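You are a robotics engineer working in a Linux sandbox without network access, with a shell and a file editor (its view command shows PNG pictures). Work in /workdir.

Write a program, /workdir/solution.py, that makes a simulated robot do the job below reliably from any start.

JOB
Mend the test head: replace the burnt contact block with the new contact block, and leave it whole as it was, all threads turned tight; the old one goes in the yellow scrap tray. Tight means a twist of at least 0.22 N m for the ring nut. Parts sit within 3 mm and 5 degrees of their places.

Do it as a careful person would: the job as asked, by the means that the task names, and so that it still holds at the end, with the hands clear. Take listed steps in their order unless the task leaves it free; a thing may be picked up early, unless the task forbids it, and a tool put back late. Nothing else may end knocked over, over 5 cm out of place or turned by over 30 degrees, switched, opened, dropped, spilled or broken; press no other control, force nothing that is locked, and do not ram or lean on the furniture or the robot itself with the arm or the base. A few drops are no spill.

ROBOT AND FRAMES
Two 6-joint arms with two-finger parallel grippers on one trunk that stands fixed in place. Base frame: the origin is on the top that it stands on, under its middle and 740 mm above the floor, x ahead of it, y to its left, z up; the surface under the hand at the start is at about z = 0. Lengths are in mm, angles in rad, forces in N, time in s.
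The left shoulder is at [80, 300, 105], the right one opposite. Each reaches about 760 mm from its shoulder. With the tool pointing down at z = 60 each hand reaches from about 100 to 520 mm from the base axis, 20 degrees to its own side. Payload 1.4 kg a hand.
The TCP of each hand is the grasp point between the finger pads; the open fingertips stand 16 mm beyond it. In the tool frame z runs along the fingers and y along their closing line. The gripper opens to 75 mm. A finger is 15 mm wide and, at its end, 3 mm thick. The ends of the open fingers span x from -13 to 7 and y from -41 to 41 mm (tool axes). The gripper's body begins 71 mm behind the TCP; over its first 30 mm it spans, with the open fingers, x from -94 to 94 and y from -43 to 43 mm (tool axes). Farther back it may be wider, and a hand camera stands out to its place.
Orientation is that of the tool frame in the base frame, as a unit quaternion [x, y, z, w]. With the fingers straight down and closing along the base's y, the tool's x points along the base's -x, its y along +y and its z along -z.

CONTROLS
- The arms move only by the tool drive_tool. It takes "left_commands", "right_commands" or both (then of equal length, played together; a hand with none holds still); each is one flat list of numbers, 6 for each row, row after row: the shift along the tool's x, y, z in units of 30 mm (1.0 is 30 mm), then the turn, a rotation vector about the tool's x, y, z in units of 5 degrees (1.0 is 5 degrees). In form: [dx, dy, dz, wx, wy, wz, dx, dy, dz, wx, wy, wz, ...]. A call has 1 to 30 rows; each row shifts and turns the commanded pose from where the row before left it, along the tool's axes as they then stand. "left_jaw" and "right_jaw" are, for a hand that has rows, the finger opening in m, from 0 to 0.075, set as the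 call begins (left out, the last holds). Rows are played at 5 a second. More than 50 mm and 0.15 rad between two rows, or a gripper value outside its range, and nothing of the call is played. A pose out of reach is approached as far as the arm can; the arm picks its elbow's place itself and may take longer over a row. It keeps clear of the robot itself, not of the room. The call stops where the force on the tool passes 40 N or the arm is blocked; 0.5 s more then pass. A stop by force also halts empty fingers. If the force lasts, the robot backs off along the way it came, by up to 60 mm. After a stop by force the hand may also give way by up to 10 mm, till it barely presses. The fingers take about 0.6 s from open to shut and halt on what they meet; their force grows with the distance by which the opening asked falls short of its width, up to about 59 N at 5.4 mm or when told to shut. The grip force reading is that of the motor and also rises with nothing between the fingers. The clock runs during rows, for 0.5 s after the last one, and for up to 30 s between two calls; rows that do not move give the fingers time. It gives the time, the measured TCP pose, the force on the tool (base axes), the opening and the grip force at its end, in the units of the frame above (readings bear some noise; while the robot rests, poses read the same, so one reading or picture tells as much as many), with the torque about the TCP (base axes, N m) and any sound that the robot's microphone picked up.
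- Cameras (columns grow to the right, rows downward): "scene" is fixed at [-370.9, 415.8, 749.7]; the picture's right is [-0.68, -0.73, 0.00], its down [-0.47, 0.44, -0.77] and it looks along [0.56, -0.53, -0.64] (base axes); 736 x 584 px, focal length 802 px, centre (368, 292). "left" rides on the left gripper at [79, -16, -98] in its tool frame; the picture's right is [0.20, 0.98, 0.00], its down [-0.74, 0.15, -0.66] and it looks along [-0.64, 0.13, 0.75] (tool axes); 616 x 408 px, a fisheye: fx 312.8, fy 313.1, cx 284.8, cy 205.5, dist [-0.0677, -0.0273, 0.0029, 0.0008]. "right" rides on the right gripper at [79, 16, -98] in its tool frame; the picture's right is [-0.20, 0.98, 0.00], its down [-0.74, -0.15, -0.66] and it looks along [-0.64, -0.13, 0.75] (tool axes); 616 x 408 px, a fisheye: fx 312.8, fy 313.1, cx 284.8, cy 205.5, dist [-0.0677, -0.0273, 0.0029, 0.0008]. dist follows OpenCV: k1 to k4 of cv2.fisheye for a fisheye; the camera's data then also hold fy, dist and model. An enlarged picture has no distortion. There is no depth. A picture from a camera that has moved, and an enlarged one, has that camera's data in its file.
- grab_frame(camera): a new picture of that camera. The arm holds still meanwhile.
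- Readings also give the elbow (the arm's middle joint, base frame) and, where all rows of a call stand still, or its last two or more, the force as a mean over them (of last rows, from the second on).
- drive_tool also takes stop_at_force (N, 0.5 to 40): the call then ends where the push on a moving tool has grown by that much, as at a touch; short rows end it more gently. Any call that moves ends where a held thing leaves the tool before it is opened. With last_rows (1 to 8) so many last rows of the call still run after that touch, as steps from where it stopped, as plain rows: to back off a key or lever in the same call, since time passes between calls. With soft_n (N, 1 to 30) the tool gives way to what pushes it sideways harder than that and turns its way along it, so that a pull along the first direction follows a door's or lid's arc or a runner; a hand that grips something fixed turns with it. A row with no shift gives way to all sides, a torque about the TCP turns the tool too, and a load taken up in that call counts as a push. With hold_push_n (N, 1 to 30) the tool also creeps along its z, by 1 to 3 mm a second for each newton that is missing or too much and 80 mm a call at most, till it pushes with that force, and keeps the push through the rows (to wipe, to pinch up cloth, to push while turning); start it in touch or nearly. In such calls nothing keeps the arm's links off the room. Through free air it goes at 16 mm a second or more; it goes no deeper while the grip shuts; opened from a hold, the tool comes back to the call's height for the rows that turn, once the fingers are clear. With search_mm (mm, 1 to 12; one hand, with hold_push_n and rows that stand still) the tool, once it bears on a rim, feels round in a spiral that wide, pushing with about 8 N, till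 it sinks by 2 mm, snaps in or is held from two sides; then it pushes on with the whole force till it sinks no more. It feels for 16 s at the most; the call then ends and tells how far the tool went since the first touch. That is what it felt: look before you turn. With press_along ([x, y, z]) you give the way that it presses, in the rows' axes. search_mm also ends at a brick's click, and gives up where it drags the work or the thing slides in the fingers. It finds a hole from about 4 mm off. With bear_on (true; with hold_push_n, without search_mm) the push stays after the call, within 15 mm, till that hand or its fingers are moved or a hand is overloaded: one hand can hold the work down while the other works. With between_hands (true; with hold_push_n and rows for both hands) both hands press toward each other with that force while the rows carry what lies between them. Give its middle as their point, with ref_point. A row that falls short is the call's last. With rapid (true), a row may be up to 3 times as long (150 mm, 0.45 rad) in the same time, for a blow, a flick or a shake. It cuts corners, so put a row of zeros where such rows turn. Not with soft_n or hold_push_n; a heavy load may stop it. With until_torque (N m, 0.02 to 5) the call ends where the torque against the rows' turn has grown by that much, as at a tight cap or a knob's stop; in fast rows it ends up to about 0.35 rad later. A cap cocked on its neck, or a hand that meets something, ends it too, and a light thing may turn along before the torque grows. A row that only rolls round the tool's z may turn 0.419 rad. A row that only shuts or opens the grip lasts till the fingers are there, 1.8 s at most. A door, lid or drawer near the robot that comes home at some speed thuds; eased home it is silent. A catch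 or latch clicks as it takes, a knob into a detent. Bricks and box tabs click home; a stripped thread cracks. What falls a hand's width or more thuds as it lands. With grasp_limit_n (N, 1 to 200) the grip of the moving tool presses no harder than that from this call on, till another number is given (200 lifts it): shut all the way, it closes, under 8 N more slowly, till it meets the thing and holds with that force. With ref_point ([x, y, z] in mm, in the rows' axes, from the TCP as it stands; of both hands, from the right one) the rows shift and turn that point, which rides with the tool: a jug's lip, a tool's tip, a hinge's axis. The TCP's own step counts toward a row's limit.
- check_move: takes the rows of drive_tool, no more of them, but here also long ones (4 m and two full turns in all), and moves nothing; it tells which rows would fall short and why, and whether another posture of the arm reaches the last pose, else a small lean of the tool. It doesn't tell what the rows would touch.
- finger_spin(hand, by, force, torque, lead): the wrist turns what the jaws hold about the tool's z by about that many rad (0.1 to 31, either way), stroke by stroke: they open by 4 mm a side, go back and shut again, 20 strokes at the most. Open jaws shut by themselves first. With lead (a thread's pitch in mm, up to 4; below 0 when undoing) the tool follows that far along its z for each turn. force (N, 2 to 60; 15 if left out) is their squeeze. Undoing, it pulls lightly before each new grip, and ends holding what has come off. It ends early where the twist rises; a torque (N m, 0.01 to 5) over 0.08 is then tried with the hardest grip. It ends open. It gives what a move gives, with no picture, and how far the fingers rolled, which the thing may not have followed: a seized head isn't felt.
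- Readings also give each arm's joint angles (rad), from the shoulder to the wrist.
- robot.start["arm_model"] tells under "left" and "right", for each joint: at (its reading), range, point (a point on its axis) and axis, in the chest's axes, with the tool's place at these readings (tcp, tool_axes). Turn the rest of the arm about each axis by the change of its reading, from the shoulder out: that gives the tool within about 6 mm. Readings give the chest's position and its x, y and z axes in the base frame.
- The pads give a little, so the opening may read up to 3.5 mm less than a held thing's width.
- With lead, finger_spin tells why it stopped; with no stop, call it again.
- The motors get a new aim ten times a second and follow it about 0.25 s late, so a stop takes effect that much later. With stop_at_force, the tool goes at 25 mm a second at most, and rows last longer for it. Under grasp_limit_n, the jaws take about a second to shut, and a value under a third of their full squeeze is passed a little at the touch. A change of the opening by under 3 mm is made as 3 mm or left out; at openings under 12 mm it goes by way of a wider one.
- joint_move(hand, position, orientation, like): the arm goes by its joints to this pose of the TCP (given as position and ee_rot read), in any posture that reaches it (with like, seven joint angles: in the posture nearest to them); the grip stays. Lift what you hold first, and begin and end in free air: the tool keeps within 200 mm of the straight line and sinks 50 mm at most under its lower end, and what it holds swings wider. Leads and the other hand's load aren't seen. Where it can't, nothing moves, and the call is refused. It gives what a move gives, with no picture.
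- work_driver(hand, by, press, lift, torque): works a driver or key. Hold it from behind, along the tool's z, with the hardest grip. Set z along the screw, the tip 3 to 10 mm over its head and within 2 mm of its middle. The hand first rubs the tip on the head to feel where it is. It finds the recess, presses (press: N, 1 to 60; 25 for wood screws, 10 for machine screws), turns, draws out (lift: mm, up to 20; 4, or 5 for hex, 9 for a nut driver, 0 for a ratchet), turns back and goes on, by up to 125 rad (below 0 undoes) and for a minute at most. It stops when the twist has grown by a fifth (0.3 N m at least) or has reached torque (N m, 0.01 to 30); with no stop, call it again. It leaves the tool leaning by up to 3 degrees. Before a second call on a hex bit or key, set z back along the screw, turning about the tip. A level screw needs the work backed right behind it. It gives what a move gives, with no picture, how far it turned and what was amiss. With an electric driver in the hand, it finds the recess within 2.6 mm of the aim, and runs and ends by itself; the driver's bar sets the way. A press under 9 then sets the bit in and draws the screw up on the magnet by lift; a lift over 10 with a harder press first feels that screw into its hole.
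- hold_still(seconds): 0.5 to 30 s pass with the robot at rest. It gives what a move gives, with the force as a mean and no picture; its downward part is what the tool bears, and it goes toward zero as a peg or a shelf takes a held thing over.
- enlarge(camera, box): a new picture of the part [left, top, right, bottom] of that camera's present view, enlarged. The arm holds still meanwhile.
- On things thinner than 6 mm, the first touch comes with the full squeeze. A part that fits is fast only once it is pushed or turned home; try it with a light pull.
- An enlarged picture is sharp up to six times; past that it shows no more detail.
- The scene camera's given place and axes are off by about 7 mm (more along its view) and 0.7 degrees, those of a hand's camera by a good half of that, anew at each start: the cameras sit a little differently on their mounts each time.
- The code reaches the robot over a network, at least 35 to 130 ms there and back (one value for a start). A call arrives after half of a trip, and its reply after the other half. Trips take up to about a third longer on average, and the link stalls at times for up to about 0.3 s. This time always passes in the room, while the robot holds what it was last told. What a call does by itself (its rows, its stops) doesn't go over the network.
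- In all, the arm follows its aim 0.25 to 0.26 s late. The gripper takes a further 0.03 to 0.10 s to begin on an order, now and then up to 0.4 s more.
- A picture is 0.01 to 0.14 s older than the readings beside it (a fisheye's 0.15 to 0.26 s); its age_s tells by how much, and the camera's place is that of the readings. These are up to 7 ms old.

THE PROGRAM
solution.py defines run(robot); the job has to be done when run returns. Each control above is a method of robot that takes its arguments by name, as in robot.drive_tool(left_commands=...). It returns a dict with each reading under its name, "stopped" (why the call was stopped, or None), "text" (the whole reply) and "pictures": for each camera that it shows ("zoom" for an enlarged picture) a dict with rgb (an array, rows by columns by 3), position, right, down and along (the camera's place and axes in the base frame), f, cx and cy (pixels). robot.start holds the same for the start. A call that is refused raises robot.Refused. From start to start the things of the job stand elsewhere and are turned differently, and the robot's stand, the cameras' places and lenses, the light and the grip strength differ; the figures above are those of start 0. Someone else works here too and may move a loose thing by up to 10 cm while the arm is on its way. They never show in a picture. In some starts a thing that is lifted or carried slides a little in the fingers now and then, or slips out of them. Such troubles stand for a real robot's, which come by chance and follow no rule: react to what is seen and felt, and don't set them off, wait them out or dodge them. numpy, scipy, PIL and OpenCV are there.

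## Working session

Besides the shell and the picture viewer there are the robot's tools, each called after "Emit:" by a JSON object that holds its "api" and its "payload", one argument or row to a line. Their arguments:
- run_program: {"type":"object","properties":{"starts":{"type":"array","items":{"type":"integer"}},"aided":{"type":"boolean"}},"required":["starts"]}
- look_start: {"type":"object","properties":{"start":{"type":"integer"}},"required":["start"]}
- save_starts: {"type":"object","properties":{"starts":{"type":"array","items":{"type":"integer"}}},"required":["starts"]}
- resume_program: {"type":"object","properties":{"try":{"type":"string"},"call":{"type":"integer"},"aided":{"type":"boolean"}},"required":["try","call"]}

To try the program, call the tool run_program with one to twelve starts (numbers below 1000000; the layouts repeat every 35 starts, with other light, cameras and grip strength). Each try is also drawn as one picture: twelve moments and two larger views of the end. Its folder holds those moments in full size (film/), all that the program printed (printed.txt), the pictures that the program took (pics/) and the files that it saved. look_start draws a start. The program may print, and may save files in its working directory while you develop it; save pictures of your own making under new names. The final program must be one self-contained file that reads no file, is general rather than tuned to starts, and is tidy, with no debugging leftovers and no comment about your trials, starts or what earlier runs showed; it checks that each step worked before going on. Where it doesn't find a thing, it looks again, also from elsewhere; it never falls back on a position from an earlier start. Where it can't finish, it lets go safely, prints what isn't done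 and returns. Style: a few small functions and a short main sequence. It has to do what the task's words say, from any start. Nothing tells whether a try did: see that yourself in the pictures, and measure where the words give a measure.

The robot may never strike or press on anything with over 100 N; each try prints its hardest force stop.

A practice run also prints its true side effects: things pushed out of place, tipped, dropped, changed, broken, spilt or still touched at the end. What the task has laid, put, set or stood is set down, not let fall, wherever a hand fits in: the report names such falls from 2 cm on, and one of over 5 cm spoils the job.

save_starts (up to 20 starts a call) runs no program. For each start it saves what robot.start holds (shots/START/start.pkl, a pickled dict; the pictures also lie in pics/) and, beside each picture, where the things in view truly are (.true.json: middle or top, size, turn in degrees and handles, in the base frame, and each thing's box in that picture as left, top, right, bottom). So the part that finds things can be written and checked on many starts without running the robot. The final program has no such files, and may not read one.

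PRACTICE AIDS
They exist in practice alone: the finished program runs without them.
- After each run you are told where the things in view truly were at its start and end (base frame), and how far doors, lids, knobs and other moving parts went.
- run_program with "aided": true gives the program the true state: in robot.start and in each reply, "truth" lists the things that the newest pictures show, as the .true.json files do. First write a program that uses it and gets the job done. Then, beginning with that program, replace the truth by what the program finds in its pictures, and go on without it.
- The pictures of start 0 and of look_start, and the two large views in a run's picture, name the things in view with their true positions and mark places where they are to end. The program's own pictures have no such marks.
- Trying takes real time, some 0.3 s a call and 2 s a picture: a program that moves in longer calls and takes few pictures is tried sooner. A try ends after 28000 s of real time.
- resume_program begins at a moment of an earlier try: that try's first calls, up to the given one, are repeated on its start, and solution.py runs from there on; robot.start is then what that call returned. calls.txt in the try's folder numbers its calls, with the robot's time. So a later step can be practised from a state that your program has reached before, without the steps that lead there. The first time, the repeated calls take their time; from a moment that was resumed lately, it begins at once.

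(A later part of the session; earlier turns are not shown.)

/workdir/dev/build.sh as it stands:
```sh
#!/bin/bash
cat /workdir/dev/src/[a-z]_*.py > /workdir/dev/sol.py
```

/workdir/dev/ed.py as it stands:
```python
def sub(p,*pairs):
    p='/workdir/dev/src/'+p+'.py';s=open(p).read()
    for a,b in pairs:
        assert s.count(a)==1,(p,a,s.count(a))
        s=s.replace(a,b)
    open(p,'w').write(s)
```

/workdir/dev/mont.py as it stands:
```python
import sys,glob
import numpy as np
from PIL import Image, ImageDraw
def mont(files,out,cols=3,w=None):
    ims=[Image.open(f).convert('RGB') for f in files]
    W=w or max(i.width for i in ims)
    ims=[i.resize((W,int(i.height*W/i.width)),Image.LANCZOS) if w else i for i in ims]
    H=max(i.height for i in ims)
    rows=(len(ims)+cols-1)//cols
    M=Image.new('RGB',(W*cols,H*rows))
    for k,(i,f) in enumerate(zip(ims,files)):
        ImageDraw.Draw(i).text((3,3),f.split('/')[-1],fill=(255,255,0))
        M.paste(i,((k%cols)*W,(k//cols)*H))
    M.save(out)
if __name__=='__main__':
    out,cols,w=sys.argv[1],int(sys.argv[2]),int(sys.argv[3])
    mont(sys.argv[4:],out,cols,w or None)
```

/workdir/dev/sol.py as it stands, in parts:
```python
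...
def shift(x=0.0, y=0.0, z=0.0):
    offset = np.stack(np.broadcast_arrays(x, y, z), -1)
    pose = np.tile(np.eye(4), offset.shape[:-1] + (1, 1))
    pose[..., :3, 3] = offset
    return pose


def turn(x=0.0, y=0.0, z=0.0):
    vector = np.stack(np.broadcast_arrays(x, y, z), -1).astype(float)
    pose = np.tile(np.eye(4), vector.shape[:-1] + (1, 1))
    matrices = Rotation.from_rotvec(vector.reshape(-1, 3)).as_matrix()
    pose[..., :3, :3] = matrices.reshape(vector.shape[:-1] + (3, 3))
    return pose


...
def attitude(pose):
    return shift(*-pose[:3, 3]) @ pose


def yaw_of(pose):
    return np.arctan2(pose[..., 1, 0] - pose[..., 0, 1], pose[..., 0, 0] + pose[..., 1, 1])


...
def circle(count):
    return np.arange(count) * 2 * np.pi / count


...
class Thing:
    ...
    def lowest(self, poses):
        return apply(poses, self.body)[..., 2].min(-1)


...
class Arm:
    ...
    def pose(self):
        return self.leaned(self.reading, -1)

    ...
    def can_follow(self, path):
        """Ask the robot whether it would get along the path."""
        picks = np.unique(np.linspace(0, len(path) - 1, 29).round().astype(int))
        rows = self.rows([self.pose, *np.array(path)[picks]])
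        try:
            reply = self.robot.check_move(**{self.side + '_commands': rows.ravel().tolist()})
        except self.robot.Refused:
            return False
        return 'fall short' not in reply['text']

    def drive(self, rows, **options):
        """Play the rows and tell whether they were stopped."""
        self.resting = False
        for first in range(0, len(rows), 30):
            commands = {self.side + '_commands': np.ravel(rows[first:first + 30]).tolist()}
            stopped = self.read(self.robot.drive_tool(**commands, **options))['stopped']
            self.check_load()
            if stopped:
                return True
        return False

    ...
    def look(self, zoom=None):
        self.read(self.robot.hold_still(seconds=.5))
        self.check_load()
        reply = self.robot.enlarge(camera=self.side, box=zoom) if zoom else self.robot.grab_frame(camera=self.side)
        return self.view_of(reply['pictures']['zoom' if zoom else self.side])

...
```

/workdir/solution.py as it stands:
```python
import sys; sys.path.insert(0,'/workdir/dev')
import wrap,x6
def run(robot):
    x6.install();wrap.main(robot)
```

View /workdir/runs/049_start107/film.png

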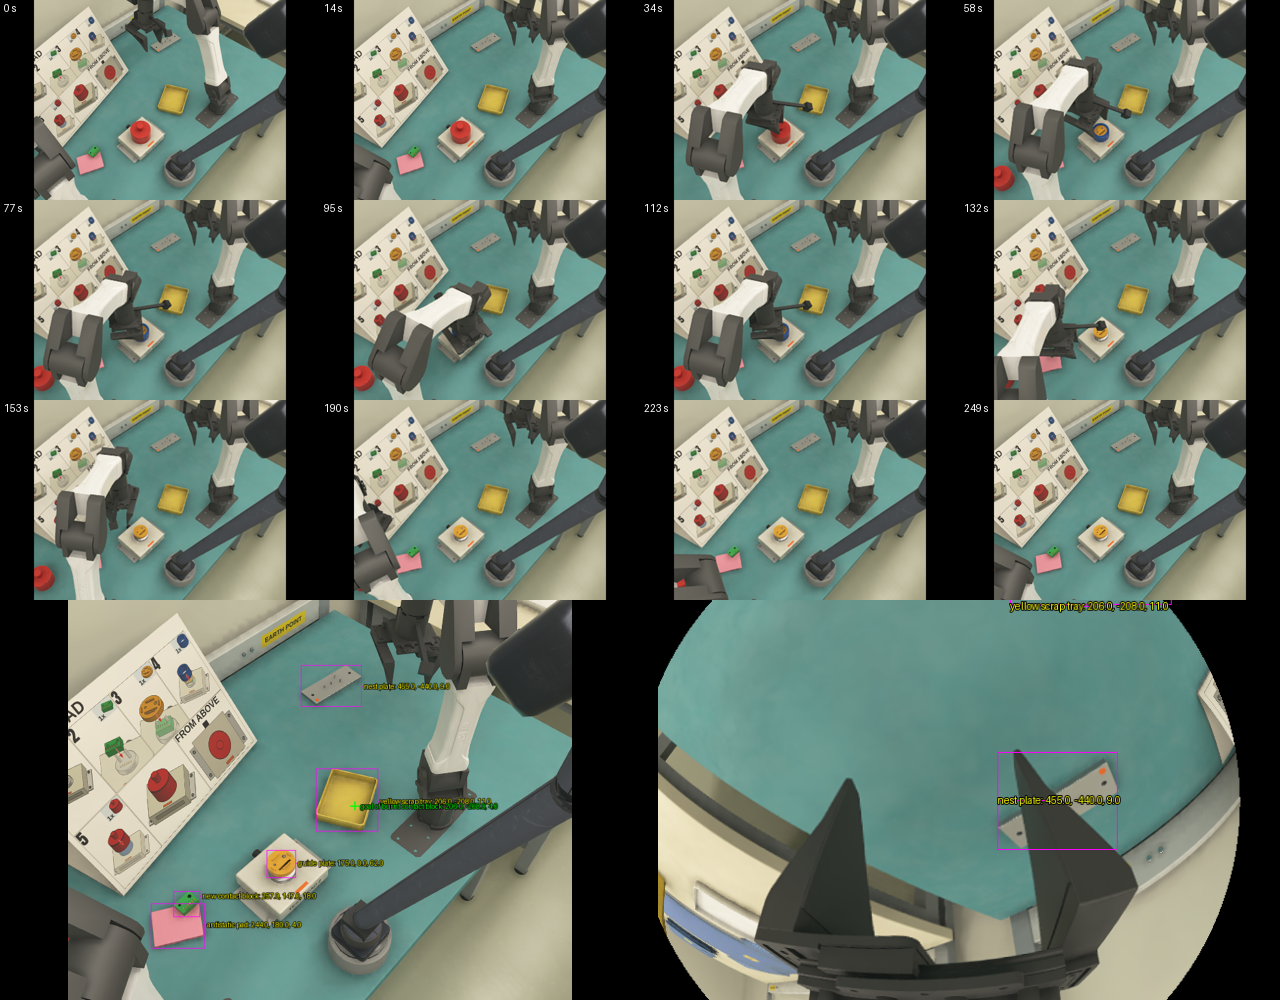

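```bash
cd /workdir/runs; grep -E "dust hood" 049_start118/log.txt | cut -c1-130; sed -n '/== 1/,/== 2/p' 049_start118/log.txt | grep -E "lower|travel" | cut -c1-130; cd ../dev; python3 - <<'E'
from ed import sub
sub('f_steps',('''    lying = attitude(cell.old_block.pose)
    return cell.tray.pose @ shift(z=4 - cell.old_block.lowest(lying)) @ turn(z=circle(12)) @ lying
''','''    lying = attitude(cell.old_block.pose)
    place = cell.tray.pose[:3, 3] + (0, 0, 4 - cell.old_block.lowest(lying))
    return shift(*place) @ turn(z=yaw_of(cell.tray.pose) + circle(12)) @ lying
'''))
E
./build.sh; awk 'length>120' src/*.py
```

```text
[19 23] == 1 take off the dust hood (real 42s, checks 3)
[21 24]  grasp dust hood left [-0.  0. 63.] y30.0 t0.0 clear 107
[290 424] == 8 put on the dust hood (real 716s, checks 45)
[294 429]   spot dust hood True [286.1 193.3  -0.9] y-29.9 t0.3 m0.98 #38
[297 432]  grasp dust hood left [-0.  0. 63.] y-30.0 t0.0 clear 98
[301 436]   spot dust hood True [284.3 191.5  -0.7] y-29.9 t0.2 m0.96 #39
[331 471]  seat ok dust hood [ 0.   0.6 -0. ] y0.0 t0.1 m0.90 #45
[23 29]   travel left [169.4  -8.5 130.9] y30.7 t0.7 miss [-1.   1.5 -2. ] cost 0.0 rank 0
[35 45]   travel left [240.8 138.4  98.1] y0.1 t0.9 miss [-0.5  1.6  3.7] cost 4.2 rank 0
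[39 49]   lower True [240.1 142.6   0.2] y-29.9 t0.3 [-0.9, 0.3, 0.1]
```

```bash
cd /workdir/dev; ./build.sh; cp sol.py ../solution.py; rm -rf src_v10; cp -r src src_v10; python3 -c "
import runpy; m=runpy.run_path('/workdir/solution.py'); print('run' in m)"
```

```text
True
```

Emit:
{"api": "run_program", "payload": {
  "starts": [130,131,132,133,134,135,136,137,138,139,141,142]
}}

```text
start 130: the program ran to its end; ended at 567 s after 384 calls; force stops 0; side effects: none; picture: runs/050_start130/film.png
truly, at the start (base frame, mm): new contact block middle [333.0, 67.0, 10.0], turned 63.0 degrees; dust hood middle [175.0, 100.0, 66.0], turned -90.0 degrees; nest plate middle [455.0, -340.0, 9.0], turned -95.0 degrees; leaflet middle [511.0, 55.0, 133.0], turned -83.0 degrees; antistatic pad middle [155.0, 320.0, 4.0], turned -90.0 degrees; yellow scrap tray middle [161.0, -155.0, 11.0], turned -69.0 degrees
truly, at the end (base frame, mm): dust hood middle [175.0, 100.0, 66.0], turned -89.0 degrees; ring nut middle [175.0, 100.0, 53.0], turned -107.0 degrees; burnt contact block middle [161.0, -156.0, 14.0], turned 114.0 degrees; yellow scrap tray top [161.0, -155.0, 4.0], turned -69.0 degrees; antistatic pad middle [155.0, 320.0, 4.0], turned -90.0 degrees; nest plate middle [455.0, -340.0, 9.0], turned -95.0 degrees; yellow scrap tray middle [161.0, -155.0, 11.0], turned -69.0 degrees; leaflet middle [511.0, 55.0, 133.0], turned -83.0 degrees
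The test head is mended.

start 131: the program ran to its end; ended at 537 s after 369 calls; force stops 0; side effects: none; picture: runs/050_start131/film.png
truly, at the start (base frame, mm): new contact block middle [280.0, 70.0, 10.0], turned -150.0 degrees; dust hood middle [175.0, 50.0, 66.0], turned -90.0 degrees; yellow scrap tray top [171.0, -193.0, 4.0], turned -100.0 degrees; nest plate middle [455.0, -390.0, 9.0], turned -95.0 degrees; yellow scrap tray middle [171.0, -193.0, 11.0], turned -100.0 degrees; leaflet middle [481.0, -25.0, 133.0], turned -84.0 degrees
truly, at the end (base frame, mm): dust hood middle [175.0, 50.0, 66.0], turned -103.0 degrees; ring nut middle [175.0, 50.0, 53.0], turned 89.0 degrees; burnt contact block middle [170.0, -197.0, 14.0], turned -95.0 degrees; yellow scrap tray top [171.0, -193.0, 4.0], turned -100.0 degrees; antistatic pad middle [155.0, 270.0, 4.0], turned -90.0 degrees; nest plate middle [455.0, -390.0, 9.0], turned -95.0 degrees; yellow scrap tray middle [171.0, -193.0, 11.0], turned -100.0 degrees
Trying again: the dust hood has left the fingers.
The test head is mended.

start 132: the program ran to its end; ended at 520 s after 338 calls; force stops 0; side effects: none; picture: runs/050_start132/film.png
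truly, at the start (base frame, mm): new contact block middle [97.0, 133.0, 10.0], turned 121.0 degrees; dust hood middle [175.0, 0.0, 66.0], turned -90.0 degrees; yellow scrap tray top [177.0, -191.0, 4.0], turned -75.0 degrees; yellow scrap tray middle [177.0, -191.0, 11.0], turned -75.0 degrees; nest plate middle [455.0, -440.0, 9.0], turned -95.0 degrees; leaflet middle [482.0, -117.0, 133.0], turned -103.0 degrees; antistatic pad middle [155.0, 220.0, 4.0], turned -90.0 degrees
truly, at the end (base frame, mm): new contact block middle [175.0, 0.0, 54.0], turned -91.0 degrees; guide plate middle [175.0, 0.0, 62.0], turned -91.0 degrees; dust hood middle [174.0, 0.0, 66.0], turned -90.0 degrees; ring nut middle [175.0, 0.0, 53.0], turned -65.0 degrees; burnt contact block middle [178.0, -192.0, 14.0], turned -78.0 degrees; yellow scrap tray top [177.0, -191.0, 4.0], turned -75.0 degrees; nest plate middle [455.0, -440.0, 9.0], turned -95.0 degrees; antistatic pad middle [155.0, 220.0, 4.0], turned -90.0 degrees; yellow scrap tray middle [177.0, -191.0, 11.0], turned -75.0 degrees; leaflet middle [482.0, -117.0, 133.0], turned -103.0 degrees
The test head is mended.

start 133: the program ran to its end; ended at 524 s after 356 calls; force stops 0; side effects: none; picture: runs/050_start133/film.png
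truly, at the start (base frame, mm): new contact block middle [278.0, 185.0, 10.0], turned 92.0 degrees; dust hood middle [175.0, 0.0, 66.0], turned -90.0 degrees; yellow scrap tray top [191.0, -249.0, 4.0], turned -105.0 degrees; nest plate middle [455.0, -440.0, 9.0], turned -95.0 degrees; leaflet middle [482.0, -82.0, 133.0], turned -83.0 degrees; yellow scrap tray middle [191.0, -249.0, 11.0], turned -105.0 degrees; antistatic pad middle [155.0, 220.0, 4.0], turned -90.0 degrees
truly, at the end (base frame, mm): dust hood middle [175.0, 0.0, 66.0], turned -90.0 degrees; ring nut middle [175.0, 0.0, 53.0], turned 20.0 degrees; burnt contact block middle [192.0, -253.0, 14.0], turned 163.0 degrees; yellow scrap tray top [191.0, -250.0, 4.0], turned -105.0 degrees; yellow scrap tray middle [191.0, -250.0, 11.0], turned -105.0 degrees; nest plate middle [455.0, -440.0, 9.0], turned -95.0 degrees; antistatic pad middle [155.0, 220.0, 4.0], turned -90.0 degrees; leaflet middle [482.0, -82.0, 133.0], turned -83.0 degrees
Trying again: the fingers did not close on the burnt contact block.
The test head is mended.

start 134: the program ran to its end; ended at 485 s after 377 calls; force stops 0; side effects: none; picture: runs/050_start134/film.png
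truly, at the start (base frame, mm): new contact block middle [62.0, -111.0, 10.0], turned -54.0 degrees; dust hood middle [175.0, -200.0, 66.0], turned -90.0 degrees; yellow scrap tray top [127.0, -419.0, 4.0], turned -88.0 degrees; leaflet middle [502.0, -242.0, 133.0], turned -101.0 degrees; yellow scrap tray middle [127.0, -419.0, 11.0], turned -88.0 degrees; antistatic pad middle [155.0, 20.0, 4.0], turned -90.0 degrees; nest plate middle [455.0, -640.0, 9.0], turned -95.0 degrees
truly, at the end (base frame, mm): dust hood middle [175.0, -200.0, 66.0], turned -88.0 degrees; burnt contact block middle [126.0, -416.0, 14.0], turned -88.0 degrees; yellow scrap tray top [127.0, -419.0, 4.0], turned -88.0 degrees; yellow scrap tray middle [127.0, -419.0, 11.0], turned -88.0 degrees; leaflet middle [502.0, -242.0, 133.0], turned -101.0 degrees; nest plate middle [455.0, -640.0, 9.0], turned -95.0 degrees; antistatic pad middle [155.0, 20.0, 4.0], turned -90.0 degrees
Trying again: the dust hood has left the fingers.
The test head is mended.

start 135: the program ran to its end; ended at 548 s after 372 calls; force stops 0; side effects: none; picture: runs/050_start135/film.png
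truly, at the start (base frame, mm): new contact block middle [51.0, 135.0, 10.0], turned -173.0 degrees; dust hood middle [175.0, -50.0, 66.0], turned -90.0 degrees; yellow scrap tray top [286.0, -248.0, 4.0], turned -54.0 degrees; yellow scrap tray middle [286.0, -248.0, 11.0], turned -54.0 degrees; antistatic pad middle [155.0, 170.0, 4.0], turned -90.0 degrees; leaflet middle [377.0, 78.0, 133.0], turned -100.0 degrees; nest plate middle [455.0, -490.0, 9.0], turned -95.0 degrees
truly, at the end (base frame, mm): new contact block middle [175.0, -50.0, 54.0], turned -91.0 degrees; dust hood middle [174.0, -50.0, 66.0], turned -90.0 degrees; burnt contact block middle [284.0, -251.0, 14.0], turned -21.0 degrees; yellow scrap tray top [286.0, -248.0, 4.0], turned -54.0 degrees; yellow scrap tray middle [286.0, -248.0, 11.0], turned -54.0 degrees; nest plate middle [455.0, -490.0, 9.0], turned -95.0 degrees; antistatic pad middle [155.0, 170.0, 4.0], turned -90.0 degrees; leaflet middle [377.0, 78.0, 133.0], turned -100.0 degrees
The test head is mended.

start 136: the program ran to its end; ended at 501 s after 351 calls; force stops 0; side effects: none; picture: runs/050_start136/film.png
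truly, at the start (base frame, mm): new contact block middle [287.0, 139.0, 10.0], turned -26.0 degrees; dust hood middle [175.0, 100.0, 66.0], turned -90.0 degrees; yellow scrap tray top [204.0, -176.0, 4.0], turned -119.0 degrees; nest plate middle [455.0, -340.0, 9.0], turned -95.0 degrees; antistatic pad middle [155.0, 320.0, 4.0], turned -90.0 degrees; yellow scrap tray middle [204.0, -176.0, 11.0], turned -119.0 degrees; leaflet middle [489.0, 55.0, 133.0], turned -77.0 degrees
truly, at the end (base frame, mm): dust hood middle [176.0, 100.0, 66.0], turned -89.0 degrees; ring nut middle [175.0, 100.0, 53.0], turned 171.0 degrees; burnt contact block middle [205.0, -177.0, 14.0], turned 62.0 degrees; yellow scrap tray top [204.0, -176.0, 4.0], turned -119.0 degrees; antistatic pad middle [155.0, 320.0, 4.0], turned -90.0 degrees; nest plate middle [455.0, -340.0, 9.0], turned -95.0 degrees; yellow scrap tray middle [204.0, -176.0, 11.0], turned -119.0 degrees; leaflet middle [489.0, 55.0, 133.0], turned -77.0 degrees
The test head is mended.

start 137: the program ran to its end; ended at 634 s after 490 calls; force stops 0; side effects: none; picture: runs/050_start137/film.png
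truly, at the start (base frame, mm): new contact block middle [264.0, 234.0, 10.0], turned -95.0 degrees; dust hood middle [175.0, 100.0, 66.0], turned -90.0 degrees; nest plate middle [455.0, -340.0, 9.0], turned -95.0 degrees; antistatic pad middle [155.0, 320.0, 4.0], turned -90.0 degrees; yellow scrap tray middle [168.0, -193.0, 11.0], turned -77.0 degrees; leaflet middle [495.0, 81.0, 133.0], turned -81.0 degrees
truly, at the end (base frame, mm): guide plate middle [175.0, 100.0, 62.0], turned -90.0 degrees; dust hood middle [176.0, 99.0, 66.0], turned -90.0 degrees; ring nut middle [175.0, 100.0, 53.0], turned 152.0 degrees; burnt contact block middle [165.0, -194.0, 14.0], turned 76.0 degrees; yellow scrap tray top [168.0, -193.0, 4.0], turned -77.0 degrees; antistatic pad middle [155.0, 320.0, 4.0], turned -90.0 degrees; nest plate middle [455.0, -340.0, 9.0], turned -95.0 degrees; yellow scrap tray middle [168.0, -193.0, 11.0], turned -77.0 degrees; leaflet middle [495.0, 81.0, 133.0], turned -81.0 degrees
The test head is mended.

start 138: the program ran to its end; ended at 542 s after 408 calls; force stops 0; side effects: none; picture: runs/050_start138/film.png
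truly, at the start (base frame, mm): new contact block middle [9.0, 174.0, 18.0], turned 6.0 degrees; dust hood middle [125.0, 50.0, 66.0], turned -90.0 degrees; yellow scrap tray top [133.0, -136.0, 4.0], turned -90.0 degrees; nest plate middle [405.0, -390.0, 9.0], turned -95.0 degrees; leaflet middle [441.0, 39.0, 133.0], turned -72.0 degrees; yellow scrap tray middle [133.0, -136.0, 11.0], turned -90.0 degrees
truly, at the end (base frame, mm): dust hood middle [126.0, 50.0, 66.0], turned -89.0 degrees; ring nut middle [125.0, 50.0, 53.0], turned 140.0 degrees; burnt contact block middle [133.0, -136.0, 14.0], turned -63.0 degrees; yellow scrap tray top [133.0, -136.0, 4.0], turned -90.0 degrees; nest plate middle [405.0, -390.0, 9.0], turned -95.0 degrees; yellow scrap tray middle [133.0, -136.0, 11.0], turned -90.0 degrees; antistatic pad middle [-22.0, 147.0, 4.0], turned -124.0 degrees; leaflet middle [441.0, 39.0, 133.0], turned -72.0 degrees
The test head is mended.

start 139: the program ran to its end; ended at 500 s after 366 calls; force stops 0; side effects: none; picture: runs/050_start139/film.png
truly, at the start (base frame, mm): new contact block middle [49.0, 487.0, 14.0], turned 112.0 degrees; dust hood middle [175.0, 200.0, 66.0], turned -90.0 degrees; yellow scrap tray top [206.0, -29.0, 4.0], turned -110.0 degrees; nest plate middle [455.0, -240.0, 9.0], turned -95.0 degrees; leaflet middle [444.0, 265.0, 133.0], turned -91.0 degrees; antistatic pad middle [67.0, 432.0, 4.0], turned -60.0 degrees; yellow scrap tray middle [206.0, -29.0, 11.0], turned -110.0 degrees
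truly, at the end (base frame, mm): dust hood middle [175.0, 201.0, 66.0], turned -91.0 degrees; ring nut middle [175.0, 200.0, 53.0], turned 17.0 degrees; burnt contact block middle [209.0, -26.0, 14.0], turned -79.0 degrees; yellow scrap tray top [206.0, -29.0, 4.0], turned -110.0 degrees; antistatic pad middle [67.0, 431.0, 4.0], turned -60.0 degrees; leaflet middle [444.0, 265.0, 133.0], turned -91.0 degrees; nest plate middle [455.0, -240.0, 9.0], turned -95.0 degrees; yellow scrap tray middle [206.0, -29.0, 11.0], turned -110.0 degrees
The test head is mended.

start 141: the program ran to its end; ended at 552 s after 382 calls; force stops 0; side effects: none; picture: runs/050_start141/film.png
truly, at the start (base frame, mm): new contact block middle [22.0, 117.0, 10.0], turned -91.0 degrees; dust hood middle [175.0, 50.0, 66.0], turned -90.0 degrees; nest plate middle [455.0, -390.0, 9.0], turned -95.0 degrees; leaflet middle [471.0, -22.0, 133.0], turned -79.0 degrees; yellow scrap tray middle [106.0, -156.0, 11.0], turned -104.0 degrees
truly, at the end (base frame, mm): dust hood middle [175.0, 51.0, 66.0], turned -89.0 degrees; ring nut middle [175.0, 50.0, 53.0], turned -142.0 degrees; burnt contact block middle [107.0, -158.0, 14.0], turned -71.0 degrees; antistatic pad middle [155.0, 270.0, 4.0], turned -90.0 degrees; nest plate middle [455.0, -390.0, 9.0], turned -95.0 degrees; yellow scrap tray middle [106.0, -156.0, 11.0], turned -104.0 degrees
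The test head is mended.

start 142: the program ran to its end; ended at 525 s after 372 calls; force stops 0; side effects: none; picture: runs/050_start142/film.png
truly, at the start (base frame, mm): new contact block middle [255.0, 145.0, 18.0], turned -82.0 degrees; dust hood middle [175.0, 0.0, 66.0], turned -90.0 degrees; yellow scrap tray top [206.0, -208.0, 4.0], turned -64.0 degrees; antistatic pad middle [240.0, 176.0, 4.0], turned -116.0 degrees; nest plate middle [455.0, -440.0, 9.0], turned -95.0 degrees; yellow scrap tray middle [206.0, -208.0, 11.0], turned -64.0 degrees; leaflet middle [495.0, 28.0, 133.0], turned -77.0 degrees
truly, at the end (base frame, mm): new contact block middle [175.0, 0.0, 54.0], turned -89.0 degrees; dust hood middle [175.0, 0.0, 66.0], turned -89.0 degrees; ring nut middle [175.0, 0.0, 53.0], turned 34.0 degrees; burnt contact block middle [207.0, -207.0, 14.0], turned -94.0 degrees; yellow scrap tray top [206.0, -208.0, 4.0], turned -64.0 degrees; nest plate middle [455.0, -440.0, 9.0], turned -95.0 degrees; yellow scrap tray middle [206.0, -208.0, 11.0], turned -64.0 degrees; antistatic pad middle [239.0, 176.0, 4.0], turned -116.0 degrees
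The test head is mended.
```

Emit:
{"api": "run_program", "payload": {
  "starts": [143,144,145,146,147,148,149,150,152,153,154,175]
}}

```text
start 143: the program ran to its end; ended at 516 s after 352 calls; force stops 0; side effects: none; picture: runs/051_start143/film.png
truly, at the start (base frame, mm): new contact block middle [186.0, -59.0, 10.0], turned 54.0 degrees; dust hood middle [175.0, 100.0, 66.0], turned -90.0 degrees; yellow scrap tray top [225.0, -195.0, 4.0], turned -68.0 degrees; nest plate middle [455.0, -340.0, 9.0], turned -95.0 degrees; antistatic pad middle [155.0, 320.0, 4.0], turned -90.0 degrees; yellow scrap tray middle [225.0, -195.0, 11.0], turned -68.0 degrees; leaflet middle [415.0, 82.0, 133.0], turned -93.0 degrees
truly, at the end (base frame, mm): dust hood middle [175.0, 101.0, 66.0], turned -90.0 degrees; ring nut middle [175.0, 100.0, 53.0], turned 168.0 degrees; burnt contact block middle [226.0, -198.0, 14.0], turned 172.0 degrees; yellow scrap tray top [225.0, -195.0, 4.0], turned -68.0 degrees; antistatic pad middle [155.0, 320.0, 4.0], turned -90.0 degrees; nest plate middle [455.0, -340.0, 9.0], turned -95.0 degrees; yellow scrap tray middle [225.0, -195.0, 11.0], turned -68.0 degrees; leaflet middle [415.0, 82.0, 133.0], turned -93.0 degrees
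The test head is mended.

start 144: the program ran to its end; ended at 508 s after 376 calls; force stops 0; side effects: none; picture: runs/051_start144/film.png
truly, at the start (base frame, mm): new contact block middle [58.0, 115.0, 10.0], turned -30.0 degrees; dust hood middle [175.0, 200.0, 66.0], turned -90.0 degrees; yellow scrap tray top [218.0, -66.0, 4.0], turned -69.0 degrees; nest plate middle [455.0, -240.0, 9.0], turned -95.0 degrees; leaflet middle [430.0, 196.0, 133.0], turned -87.0 degrees; antistatic pad middle [155.0, 420.0, 4.0], turned -90.0 degrees; yellow scrap tray middle [218.0, -66.0, 11.0], turned -69.0 degrees
truly, at the end (base frame, mm): dust hood middle [174.0, 200.0, 66.0], turned -90.0 degrees; ring nut middle [175.0, 200.0, 53.0], turned 15.0 degrees; burnt contact block middle [217.0, -63.0, 14.0], turned 109.0 degrees; yellow scrap tray top [218.0, -66.0, 4.0], turned -69.0 degrees; antistatic pad middle [155.0, 420.0, 4.0], turned -90.0 degrees; leaflet middle [430.0, 196.0, 133.0], turned -87.0 degrees; nest plate middle [455.0, -240.0, 9.0], turned -95.0 degrees; yellow scrap tray middle [218.0, -66.0, 11.0], turned -69.0 degrees
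The test head is mended.

start 145: the program ran to its end; ended at 499 s after 356 calls; force stops 0; side effects: none; picture: runs/051_start145/film.png
truly, at the start (base frame, mm): new contact block middle [263.0, 201.0, 10.0], turned -27.0 degrees; dust hood middle [175.0, 100.0, 66.0], turned -90.0 degrees; yellow scrap tray top [195.0, -159.0, 4.0], turned -52.0 degrees; nest plate middle [455.0, -340.0, 9.0], turned -95.0 degrees; leaflet middle [472.0, 56.0, 133.0], turned -105.0 degrees; antistatic pad middle [155.0, 320.0, 4.0], turned -90.0 degrees; yellow scrap tray middle [195.0, -159.0, 11.0], turned -52.0 degrees
truly, at the end (base frame, mm): dust hood middle [176.0, 99.0, 66.0], turned -90.0 degrees; ring nut middle [175.0, 100.0, 53.0], turned 144.0 degrees; burnt contact block middle [200.0, -155.0, 14.0], turned 99.0 degrees; yellow scrap tray top [195.0, -159.0, 4.0], turned -52.0 degrees; antistatic pad middle [155.0, 320.0, 4.0], turned -90.0 degrees; nest plate middle [455.0, -340.0, 9.0], turned -95.0 degrees; yellow scrap tray middle [195.0, -159.0, 11.0], turned -52.0 degrees; leaflet middle [472.0, 56.0, 133.0], turned -105.0 degrees
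The test head is mended.

start 146: the program ran to its end; ended at 598 s after 408 calls; force stops 0; side effects: none; picture: runs/051_start146/film.png
truly, at the start (base frame, mm): new contact block middle [229.0, 99.0, 10.0], turned 91.0 degrees; dust hood middle [175.0, -50.0, 66.0], turned -90.0 degrees; yellow scrap tray top [341.0, -276.0, 4.0], turned -87.0 degrees; yellow scrap tray middle [341.0, -276.0, 11.0], turned -87.0 degrees; nest plate middle [455.0, -490.0, 9.0], turned -95.0 degrees; antistatic pad middle [155.0, 170.0, 4.0], turned -90.0 degrees; leaflet middle [411.0, 48.0, 133.0], turned -105.0 degrees
truly, at the end (base frame, mm): new contact block middle [175.0, -50.0, 54.0], turned -90.0 degrees; dust hood middle [175.0, -51.0, 66.0], turned -89.0 degrees; burnt contact block middle [337.0, -257.0, 14.0], turned -118.0 degrees; yellow scrap tray top [341.0, -276.0, 4.0], turned -87.0 degrees; yellow scrap tray middle [341.0, -276.0, 11.0], turned -87.0 degrees; nest plate middle [455.0, -490.0, 9.0], turned -95.0 degrees; antistatic pad middle [155.0, 170.0, 4.0], turned -90.0 degrees; leaflet middle [411.0, 48.0, 133.0], turned -105.0 degrees
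The test head is mended.

start 147: the program ran to its end; ended at 467 s after 336 calls; force stops 0; side effects: none; picture: runs/051_start147/film.png
truly, at the start (base frame, mm): new contact block middle [333.0, 256.0, 10.0], turned 166.0 degrees; dust hood middle [175.0, 100.0, 66.0], turned -90.0 degrees; yellow scrap tray top [181.0, -167.0, 4.0], turned -107.0 degrees; nest plate middle [455.0, -340.0, 9.0], turned -95.0 degrees; leaflet middle [499.0, 51.0, 133.0], turned -98.0 degrees; antistatic pad middle [155.0, 320.0, 4.0], turned -90.0 degrees; yellow scrap tray middle [181.0, -167.0, 11.0], turned -107.0 degrees
truly, at the end (base frame, mm): dust hood middle [175.0, 101.0, 66.0], turned -89.0 degrees; ring nut middle [175.0, 100.0, 53.0], turned -87.0 degrees; burnt contact block middle [183.0, -166.0, 14.0], turned -75.0 degrees; yellow scrap tray top [181.0, -167.0, 4.0], turned -107.0 degrees; antistatic pad middle [155.0, 320.0, 4.0], turned -90.0 degrees; nest plate middle [455.0, -340.0, 9.0], turned -95.0 degrees; yellow scrap tray middle [181.0, -167.0, 11.0], turned -107.0 degrees; leaflet middle [499.0, 51.0, 133.0], turned -98.0 degrees
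The test head is mended.

start 148: the program ran to its end; ended at 512 s after 389 calls; force stops 0; side effects: none; picture: runs/051_start148/film.png
truly, at the start (base frame, mm): new contact block middle [179.0, -82.0, 10.0], turned -50.0 degrees; dust hood middle [175.0, -200.0, 66.0], turned -90.0 degrees; leaflet middle [487.0, -282.0, 133.0], turned -98.0 degrees; antistatic pad middle [155.0, 20.0, 4.0], turned -90.0 degrees; yellow scrap tray middle [141.0, -484.0, 11.0], turned -122.0 degrees; nest plate middle [455.0, -640.0, 9.0], turned -95.0 degrees
truly, at the end (base frame, mm): dust hood middle [175.0, -200.0, 66.0], turned -90.0 degrees; burnt contact block middle [143.0, -483.0, 14.0], turned -119.0 degrees; yellow scrap tray top [141.0, -484.0, 4.0], turned -122.0 degrees; yellow scrap tray middle [141.0, -484.0, 11.0], turned -122.0 degrees; leaflet middle [487.0, -282.0, 133.0], turned -98.0 degrees; nest plate middle [455.0, -640.0, 9.0], turned -95.0 degrees; antistatic pad middle [155.0, 20.0, 4.0], turned -90.0 degrees
The test head is mended.

start 149: the program ran to its end; ended at 521 s after 352 calls; force stops 0; side effects: none; picture: runs/051_start149/film.png
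truly, at the start (base frame, mm): new contact block middle [239.0, 312.0, 10.0], turned -120.0 degrees; dust hood middle [175.0, 100.0, 66.0], turned -90.0 degrees; yellow scrap tray top [151.0, -96.0, 4.0], turned -92.0 degrees; nest plate middle [455.0, -340.0, 9.0], turned -95.0 degrees; antistatic pad middle [155.0, 320.0, 4.0], turned -90.0 degrees; leaflet middle [440.0, 98.0, 133.0], turned -94.0 degrees; yellow scrap tray middle [151.0, -96.0, 11.0], turned -92.0 degrees
truly, at the end (base frame, mm): dust hood middle [175.0, 101.0, 66.0], turned -89.0 degrees; ring nut middle [175.0, 100.0, 53.0], turned -168.0 degrees; burnt contact block middle [158.0, -100.0, 14.0], turned 25.0 degrees; yellow scrap tray top [151.0, -96.0, 4.0], turned -92.0 degrees; antistatic pad middle [155.0, 320.0, 4.0], turned -90.0 degrees; nest plate middle [455.0, -340.0, 9.0], turned -95.0 degrees; yellow scrap tray middle [151.0, -96.0, 11.0], turned -92.0 degrees; leaflet middle [440.0, 98.0, 133.0], turned -94.0 degrees
The test head is mended.

start 150: the program ran to its end; ended at 547 s after 383 calls; force stops 0; side effects: none; picture: runs/051_start150/film.png
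truly, at the start (base frame, mm): new contact block middle [310.0, 104.0, 10.0], turned 108.0 degrees; dust hood middle [175.0, 100.0, 66.0], turned -90.0 degrees; yellow scrap tray top [157.0, -92.0, 4.0], turned -104.0 degrees; nest plate middle [455.0, -340.0, 9.0], turned -95.0 degrees; antistatic pad middle [155.0, 320.0, 4.0], turned -90.0 degrees; leaflet middle [500.0, 23.0, 133.0], turned -105.0 degrees; yellow scrap tray middle [157.0, -92.0, 11.0], turned -104.0 degrees
truly, at the end (base frame, mm): dust hood middle [176.0, 100.0, 66.0], turned -90.0 degrees; ring nut middle [175.0, 100.0, 53.0], turned -51.0 degrees; burnt contact block middle [156.0, -92.0, 14.0], turned 18.0 degrees; yellow scrap tray top [157.0, -92.0, 4.0], turned -104.0 degrees; antistatic pad middle [155.0, 320.0, 4.0], turned -90.0 degrees; nest plate middle [455.0, -340.0, 9.0], turned -95.0 degrees; yellow scrap tray middle [157.0, -92.0, 11.0], turned -104.0 degrees
The test head is mended.

start 152: the program ran to its end; ended at 634 s after 460 calls; force stops 0; side effects: none; picture: runs/051_start152/film.png
truly, at the start (base frame, mm): new contact block middle [103.0, 509.0, 10.0], turned -152.0 degrees; dust hood middle [175.0, 200.0, 66.0], turned -90.0 degrees; yellow scrap tray top [254.0, -67.0, 4.0], turned -108.0 degrees; nest plate middle [455.0, -240.0, 9.0], turned -95.0 degrees; leaflet middle [449.0, 292.0, 133.0], turned -74.0 degrees; antistatic pad middle [155.0, 420.0, 4.0], turned -90.0 degrees; yellow scrap tray middle [254.0, -67.0, 11.0], turned -108.0 degrees
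truly, at the end (base frame, mm): dust hood middle [175.0, 200.0, 66.0], turned -90.0 degrees; ring nut middle [175.0, 200.0, 53.0], turned -121.0 degrees; burnt contact block middle [256.0, -75.0, 14.0], turned 106.0 degrees; yellow scrap tray top [254.0, -67.0, 4.0], turned -108.0 degrees; antistatic pad middle [155.0, 420.0, 4.0], turned -90.0 degrees; leaflet middle [449.0, 292.0, 133.0], turned -74.0 degrees; nest plate middle [455.0, -240.0, 9.0], turned -95.0 degrees; yellow scrap tray middle [254.0, -67.0, 11.0], turned -108.0 degrees
Trying again: the burnt contact block has left the fingers.
The test head is mended.

start 153: the program ran to its end; ended at 558 s after 392 calls; force stops 0; side effects: none; picture: runs/051_start153/film.png
truly, at the start (base frame, mm): new contact block middle [292.0, 0.0, 10.0], turned 90.0 degrees; dust hood middle [175.0, 0.0, 66.0], turned -90.0 degrees; yellow scrap tray top [253.0, -268.0, 4.0], turned -90.0 degrees; yellow scrap tray middle [253.0, -268.0, 11.0], turned -90.0 degrees; nest plate middle [455.0, -440.0, 9.0], turned -95.0 degrees; antistatic pad middle [155.0, 220.0, 4.0], turned -90.0 degrees; leaflet middle [460.0, -2.0, 133.0], turned -87.0 degrees
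truly, at the end (base frame, mm): dust hood middle [176.0, -2.0, 66.0], turned -125.0 degrees; ring nut middle [175.0, 0.0, 53.0], turned 77.0 degrees; burnt contact block middle [252.0, -265.0, 14.0], turned -121.0 degrees; yellow scrap tray top [253.0, -269.0, 4.0], turned -90.0 degrees; yellow scrap tray middle [253.0, -269.0, 11.0], turned -90.0 degrees; nest plate middle [455.0, -440.0, 9.0], turned -95.0 degrees; antistatic pad middle [155.0, 220.0, 4.0], turned -90.0 degrees
Trying again: the dust hood has left the fingers.
The test head is mended.

start 154: the program ran to its end; ended at 499 s after 372 calls; force stops 0; side effects: none; picture: runs/051_start154/film.png
truly, at the start (base frame, mm): new contact block middle [228.0, 354.0, 10.0], turned 156.0 degrees; dust hood middle [175.0, 100.0, 66.0], turned -90.0 degrees; yellow scrap tray top [218.0, -176.0, 4.0], turned -81.0 degrees; nest plate middle [455.0, -340.0, 9.0], turned -95.0 degrees; antistatic pad middle [155.0, 320.0, 4.0], turned -90.0 degrees; yellow scrap tray middle [218.0, -176.0, 11.0], turned -81.0 degrees; leaflet middle [467.0, 108.0, 133.0], turned -72.0 degrees
truly, at the end (base frame, mm): dust hood middle [174.0, 101.0, 66.0], turned -90.0 degrees; ring nut middle [175.0, 100.0, 53.0], turned -46.0 degrees; burnt contact block middle [217.0, -179.0, 14.0], turned -111.0 degrees; yellow scrap tray top [218.0, -176.0, 4.0], turned -81.0 degrees; antistatic pad middle [155.0, 320.0, 4.0], turned -90.0 degrees; nest plate middle [455.0, -340.0, 9.0], turned -95.0 degrees; yellow scrap tray middle [218.0, -176.0, 11.0], turned -81.0 degrees; leaflet middle [467.0, 108.0, 133.0], turned -72.0 degrees
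The test head is mended.

start 175: the program ran to its end; ended at 571 s after 438 calls; force stops 0; side effects: none; picture: runs/051_start175/film.png
truly, at the start (base frame, mm): new contact block middle [186.0, 132.0, 10.0], turned 36.0 degrees; dust hood middle [125.0, -50.0, 66.0], turned -90.0 degrees; yellow scrap tray top [261.0, -320.0, 4.0], turned -129.0 degrees; yellow scrap tray middle [261.0, -320.0, 11.0], turned -129.0 degrees; nest plate middle [405.0, -490.0, 9.0], turned -96.0 degrees; leaflet middle [413.0, 54.0, 133.0], turned -78.0 degrees; antistatic pad middle [105.0, 170.0, 4.0], turned -90.0 degrees
truly, at the end (base frame, mm): new contact block middle [125.0, -50.0, 54.0], turned -91.0 degrees; dust hood middle [124.0, -50.0, 66.0], turned -91.0 degrees; ring nut middle [125.0, -50.0, 53.0], turned 119.0 degrees; burnt contact block middle [257.0, -321.0, 14.0], turned 112.0 degrees; yellow scrap tray top [261.0, -320.0, 4.0], turned -129.0 degrees; yellow scrap tray middle [261.0, -320.0, 11.0], turned -129.0 degrees; nest plate middle [405.0, -490.0, 9.0], turned -96.0 degrees; antistatic pad middle [105.0, 170.0, 4.0], turned -90.0 degrees; leaflet middle [413.0, 54.0, 133.0], turned -78.0 degrees
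Trying again: the fingers did not close on the ring nut.
The test head is mended.
```

```bash
cd /workdir/runs; for s in 152 153; do ls 051_start$s/pics/*.png | xargs -n1 basename | sed 's/.png//' | tr '\n' ' '; echo; done
```

```text
000_left 000_right 000_scene 007_zoom 009_left 014_zoom 016_right 017_scene 022_left 029_left 043_left 055_left 151_left 164_left 177_left 189_left 201_left 208_left 220_left 225_left 231_left 239_left 246_left 251_left 265_left 273_left 280_left 294_left 298_zoom 301_zoom 306_zoom 311_left 319_left 330_left 334_zoom 337_zoom 342_zoom 346_left 354_left 367_left 370_zoom 373_zoom 463_zoom 467_left 474_left 488_left 491_zoom 494_zoom 497_zoom 501_zoom 505_zoom 
000_left 000_right 000_scene 007_zoom 009_left 014_zoom 016_right 017_scene 022_right 029_right 044_right 054_left 069_left 080_left 140_left 152_left 165_left 179_right 192_right 196_right 204_right 209_right 215_right 227_right 234_right 241_right 252_right 256_zoom 259_zoom 262_zoom 265_zoom 271_zoom 273_left 282_left 295_left 298_zoom 302_zoom 307_zoom 314_left 322_left 333_left 336_zoom 340_zoom 390_zoom 394_left 401_left 414_left 417_zoom 420_zoom 423_zoom 427_zoom 432_zoom 
```

```bash
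cd /workdir/dev; python3 mont.py m.png 4 360 ../runs/051_start152/pics/{208_left,220_left,225_left,231_left}.png ../runs/051_start153/pics/{044_right,054_left,427_zoom,432_zoom}.png
```

```text
(no output)
```

View /workdir/dev/m.png

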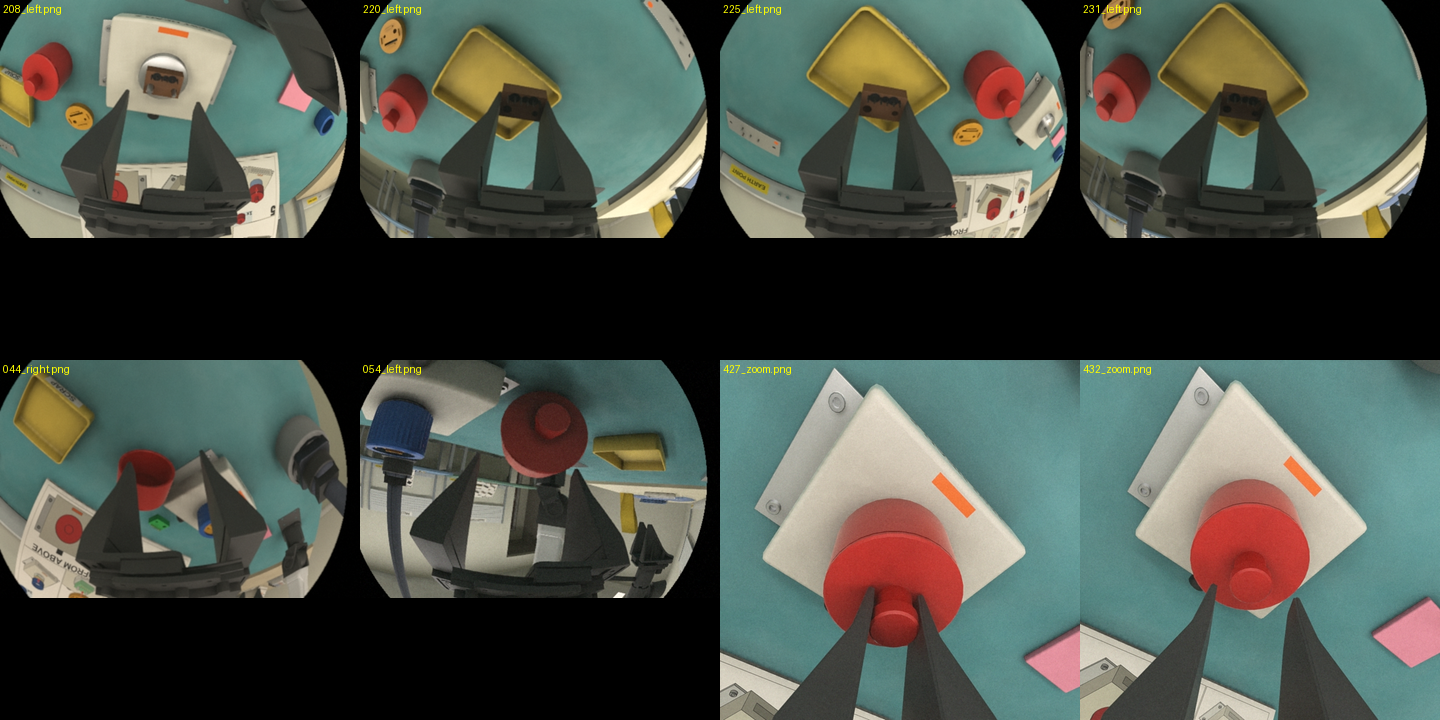

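```bash
cd /workdir/dev; python3 mont.py m.png 4 360 ../runs/051_start152/pics/{239_left,246_left,251_left,265_left}.png; sed -n '183,222p' ../runs/051_start152/calls.txt | tr '\n' ';' | sed 's/drive_tool/drv/g;s/check_move/chk/g;s/hold_still/hold/g'
```

```text
183 233.6 s drv;184 235.1 s drv;185 235.5 s chk;186 242.2 s drv;187 243.2 s drv;188 244.3 s hold;189 244.5 s grab_frame;190 245.9 s chk;191 252.5 s drv;192 253.4 s drv;193 254.5 s hold;194 254.6 s grab_frame;195 255.5 s chk;196 262.1 s drv;197 264.5 s drv;198 265.6 s hold;199 265.7 s grab_frame;200 266.6 s drv;201 268.8 s drv;202 270.1 s drv;203 271.5 s drv;204 272.7 s drv;205 273.9 s hold;206 274.0 s grab_frame;207 275.6 s drv;208 276.1 s chk;209 282.9 s drv;210 287.3 s drv;211 288.4 s hold;212 288.6 s grab_frame;213 291.4 s chk;214 291.7 s chk;215 294.9 s drv;216 296.1 s hold;217 296.2 s grab_frame;218 296.5 s chk;219 297.5 s drv;220 298.3 s drv;221 299.8 s drv;222 300.7 s drv;
```

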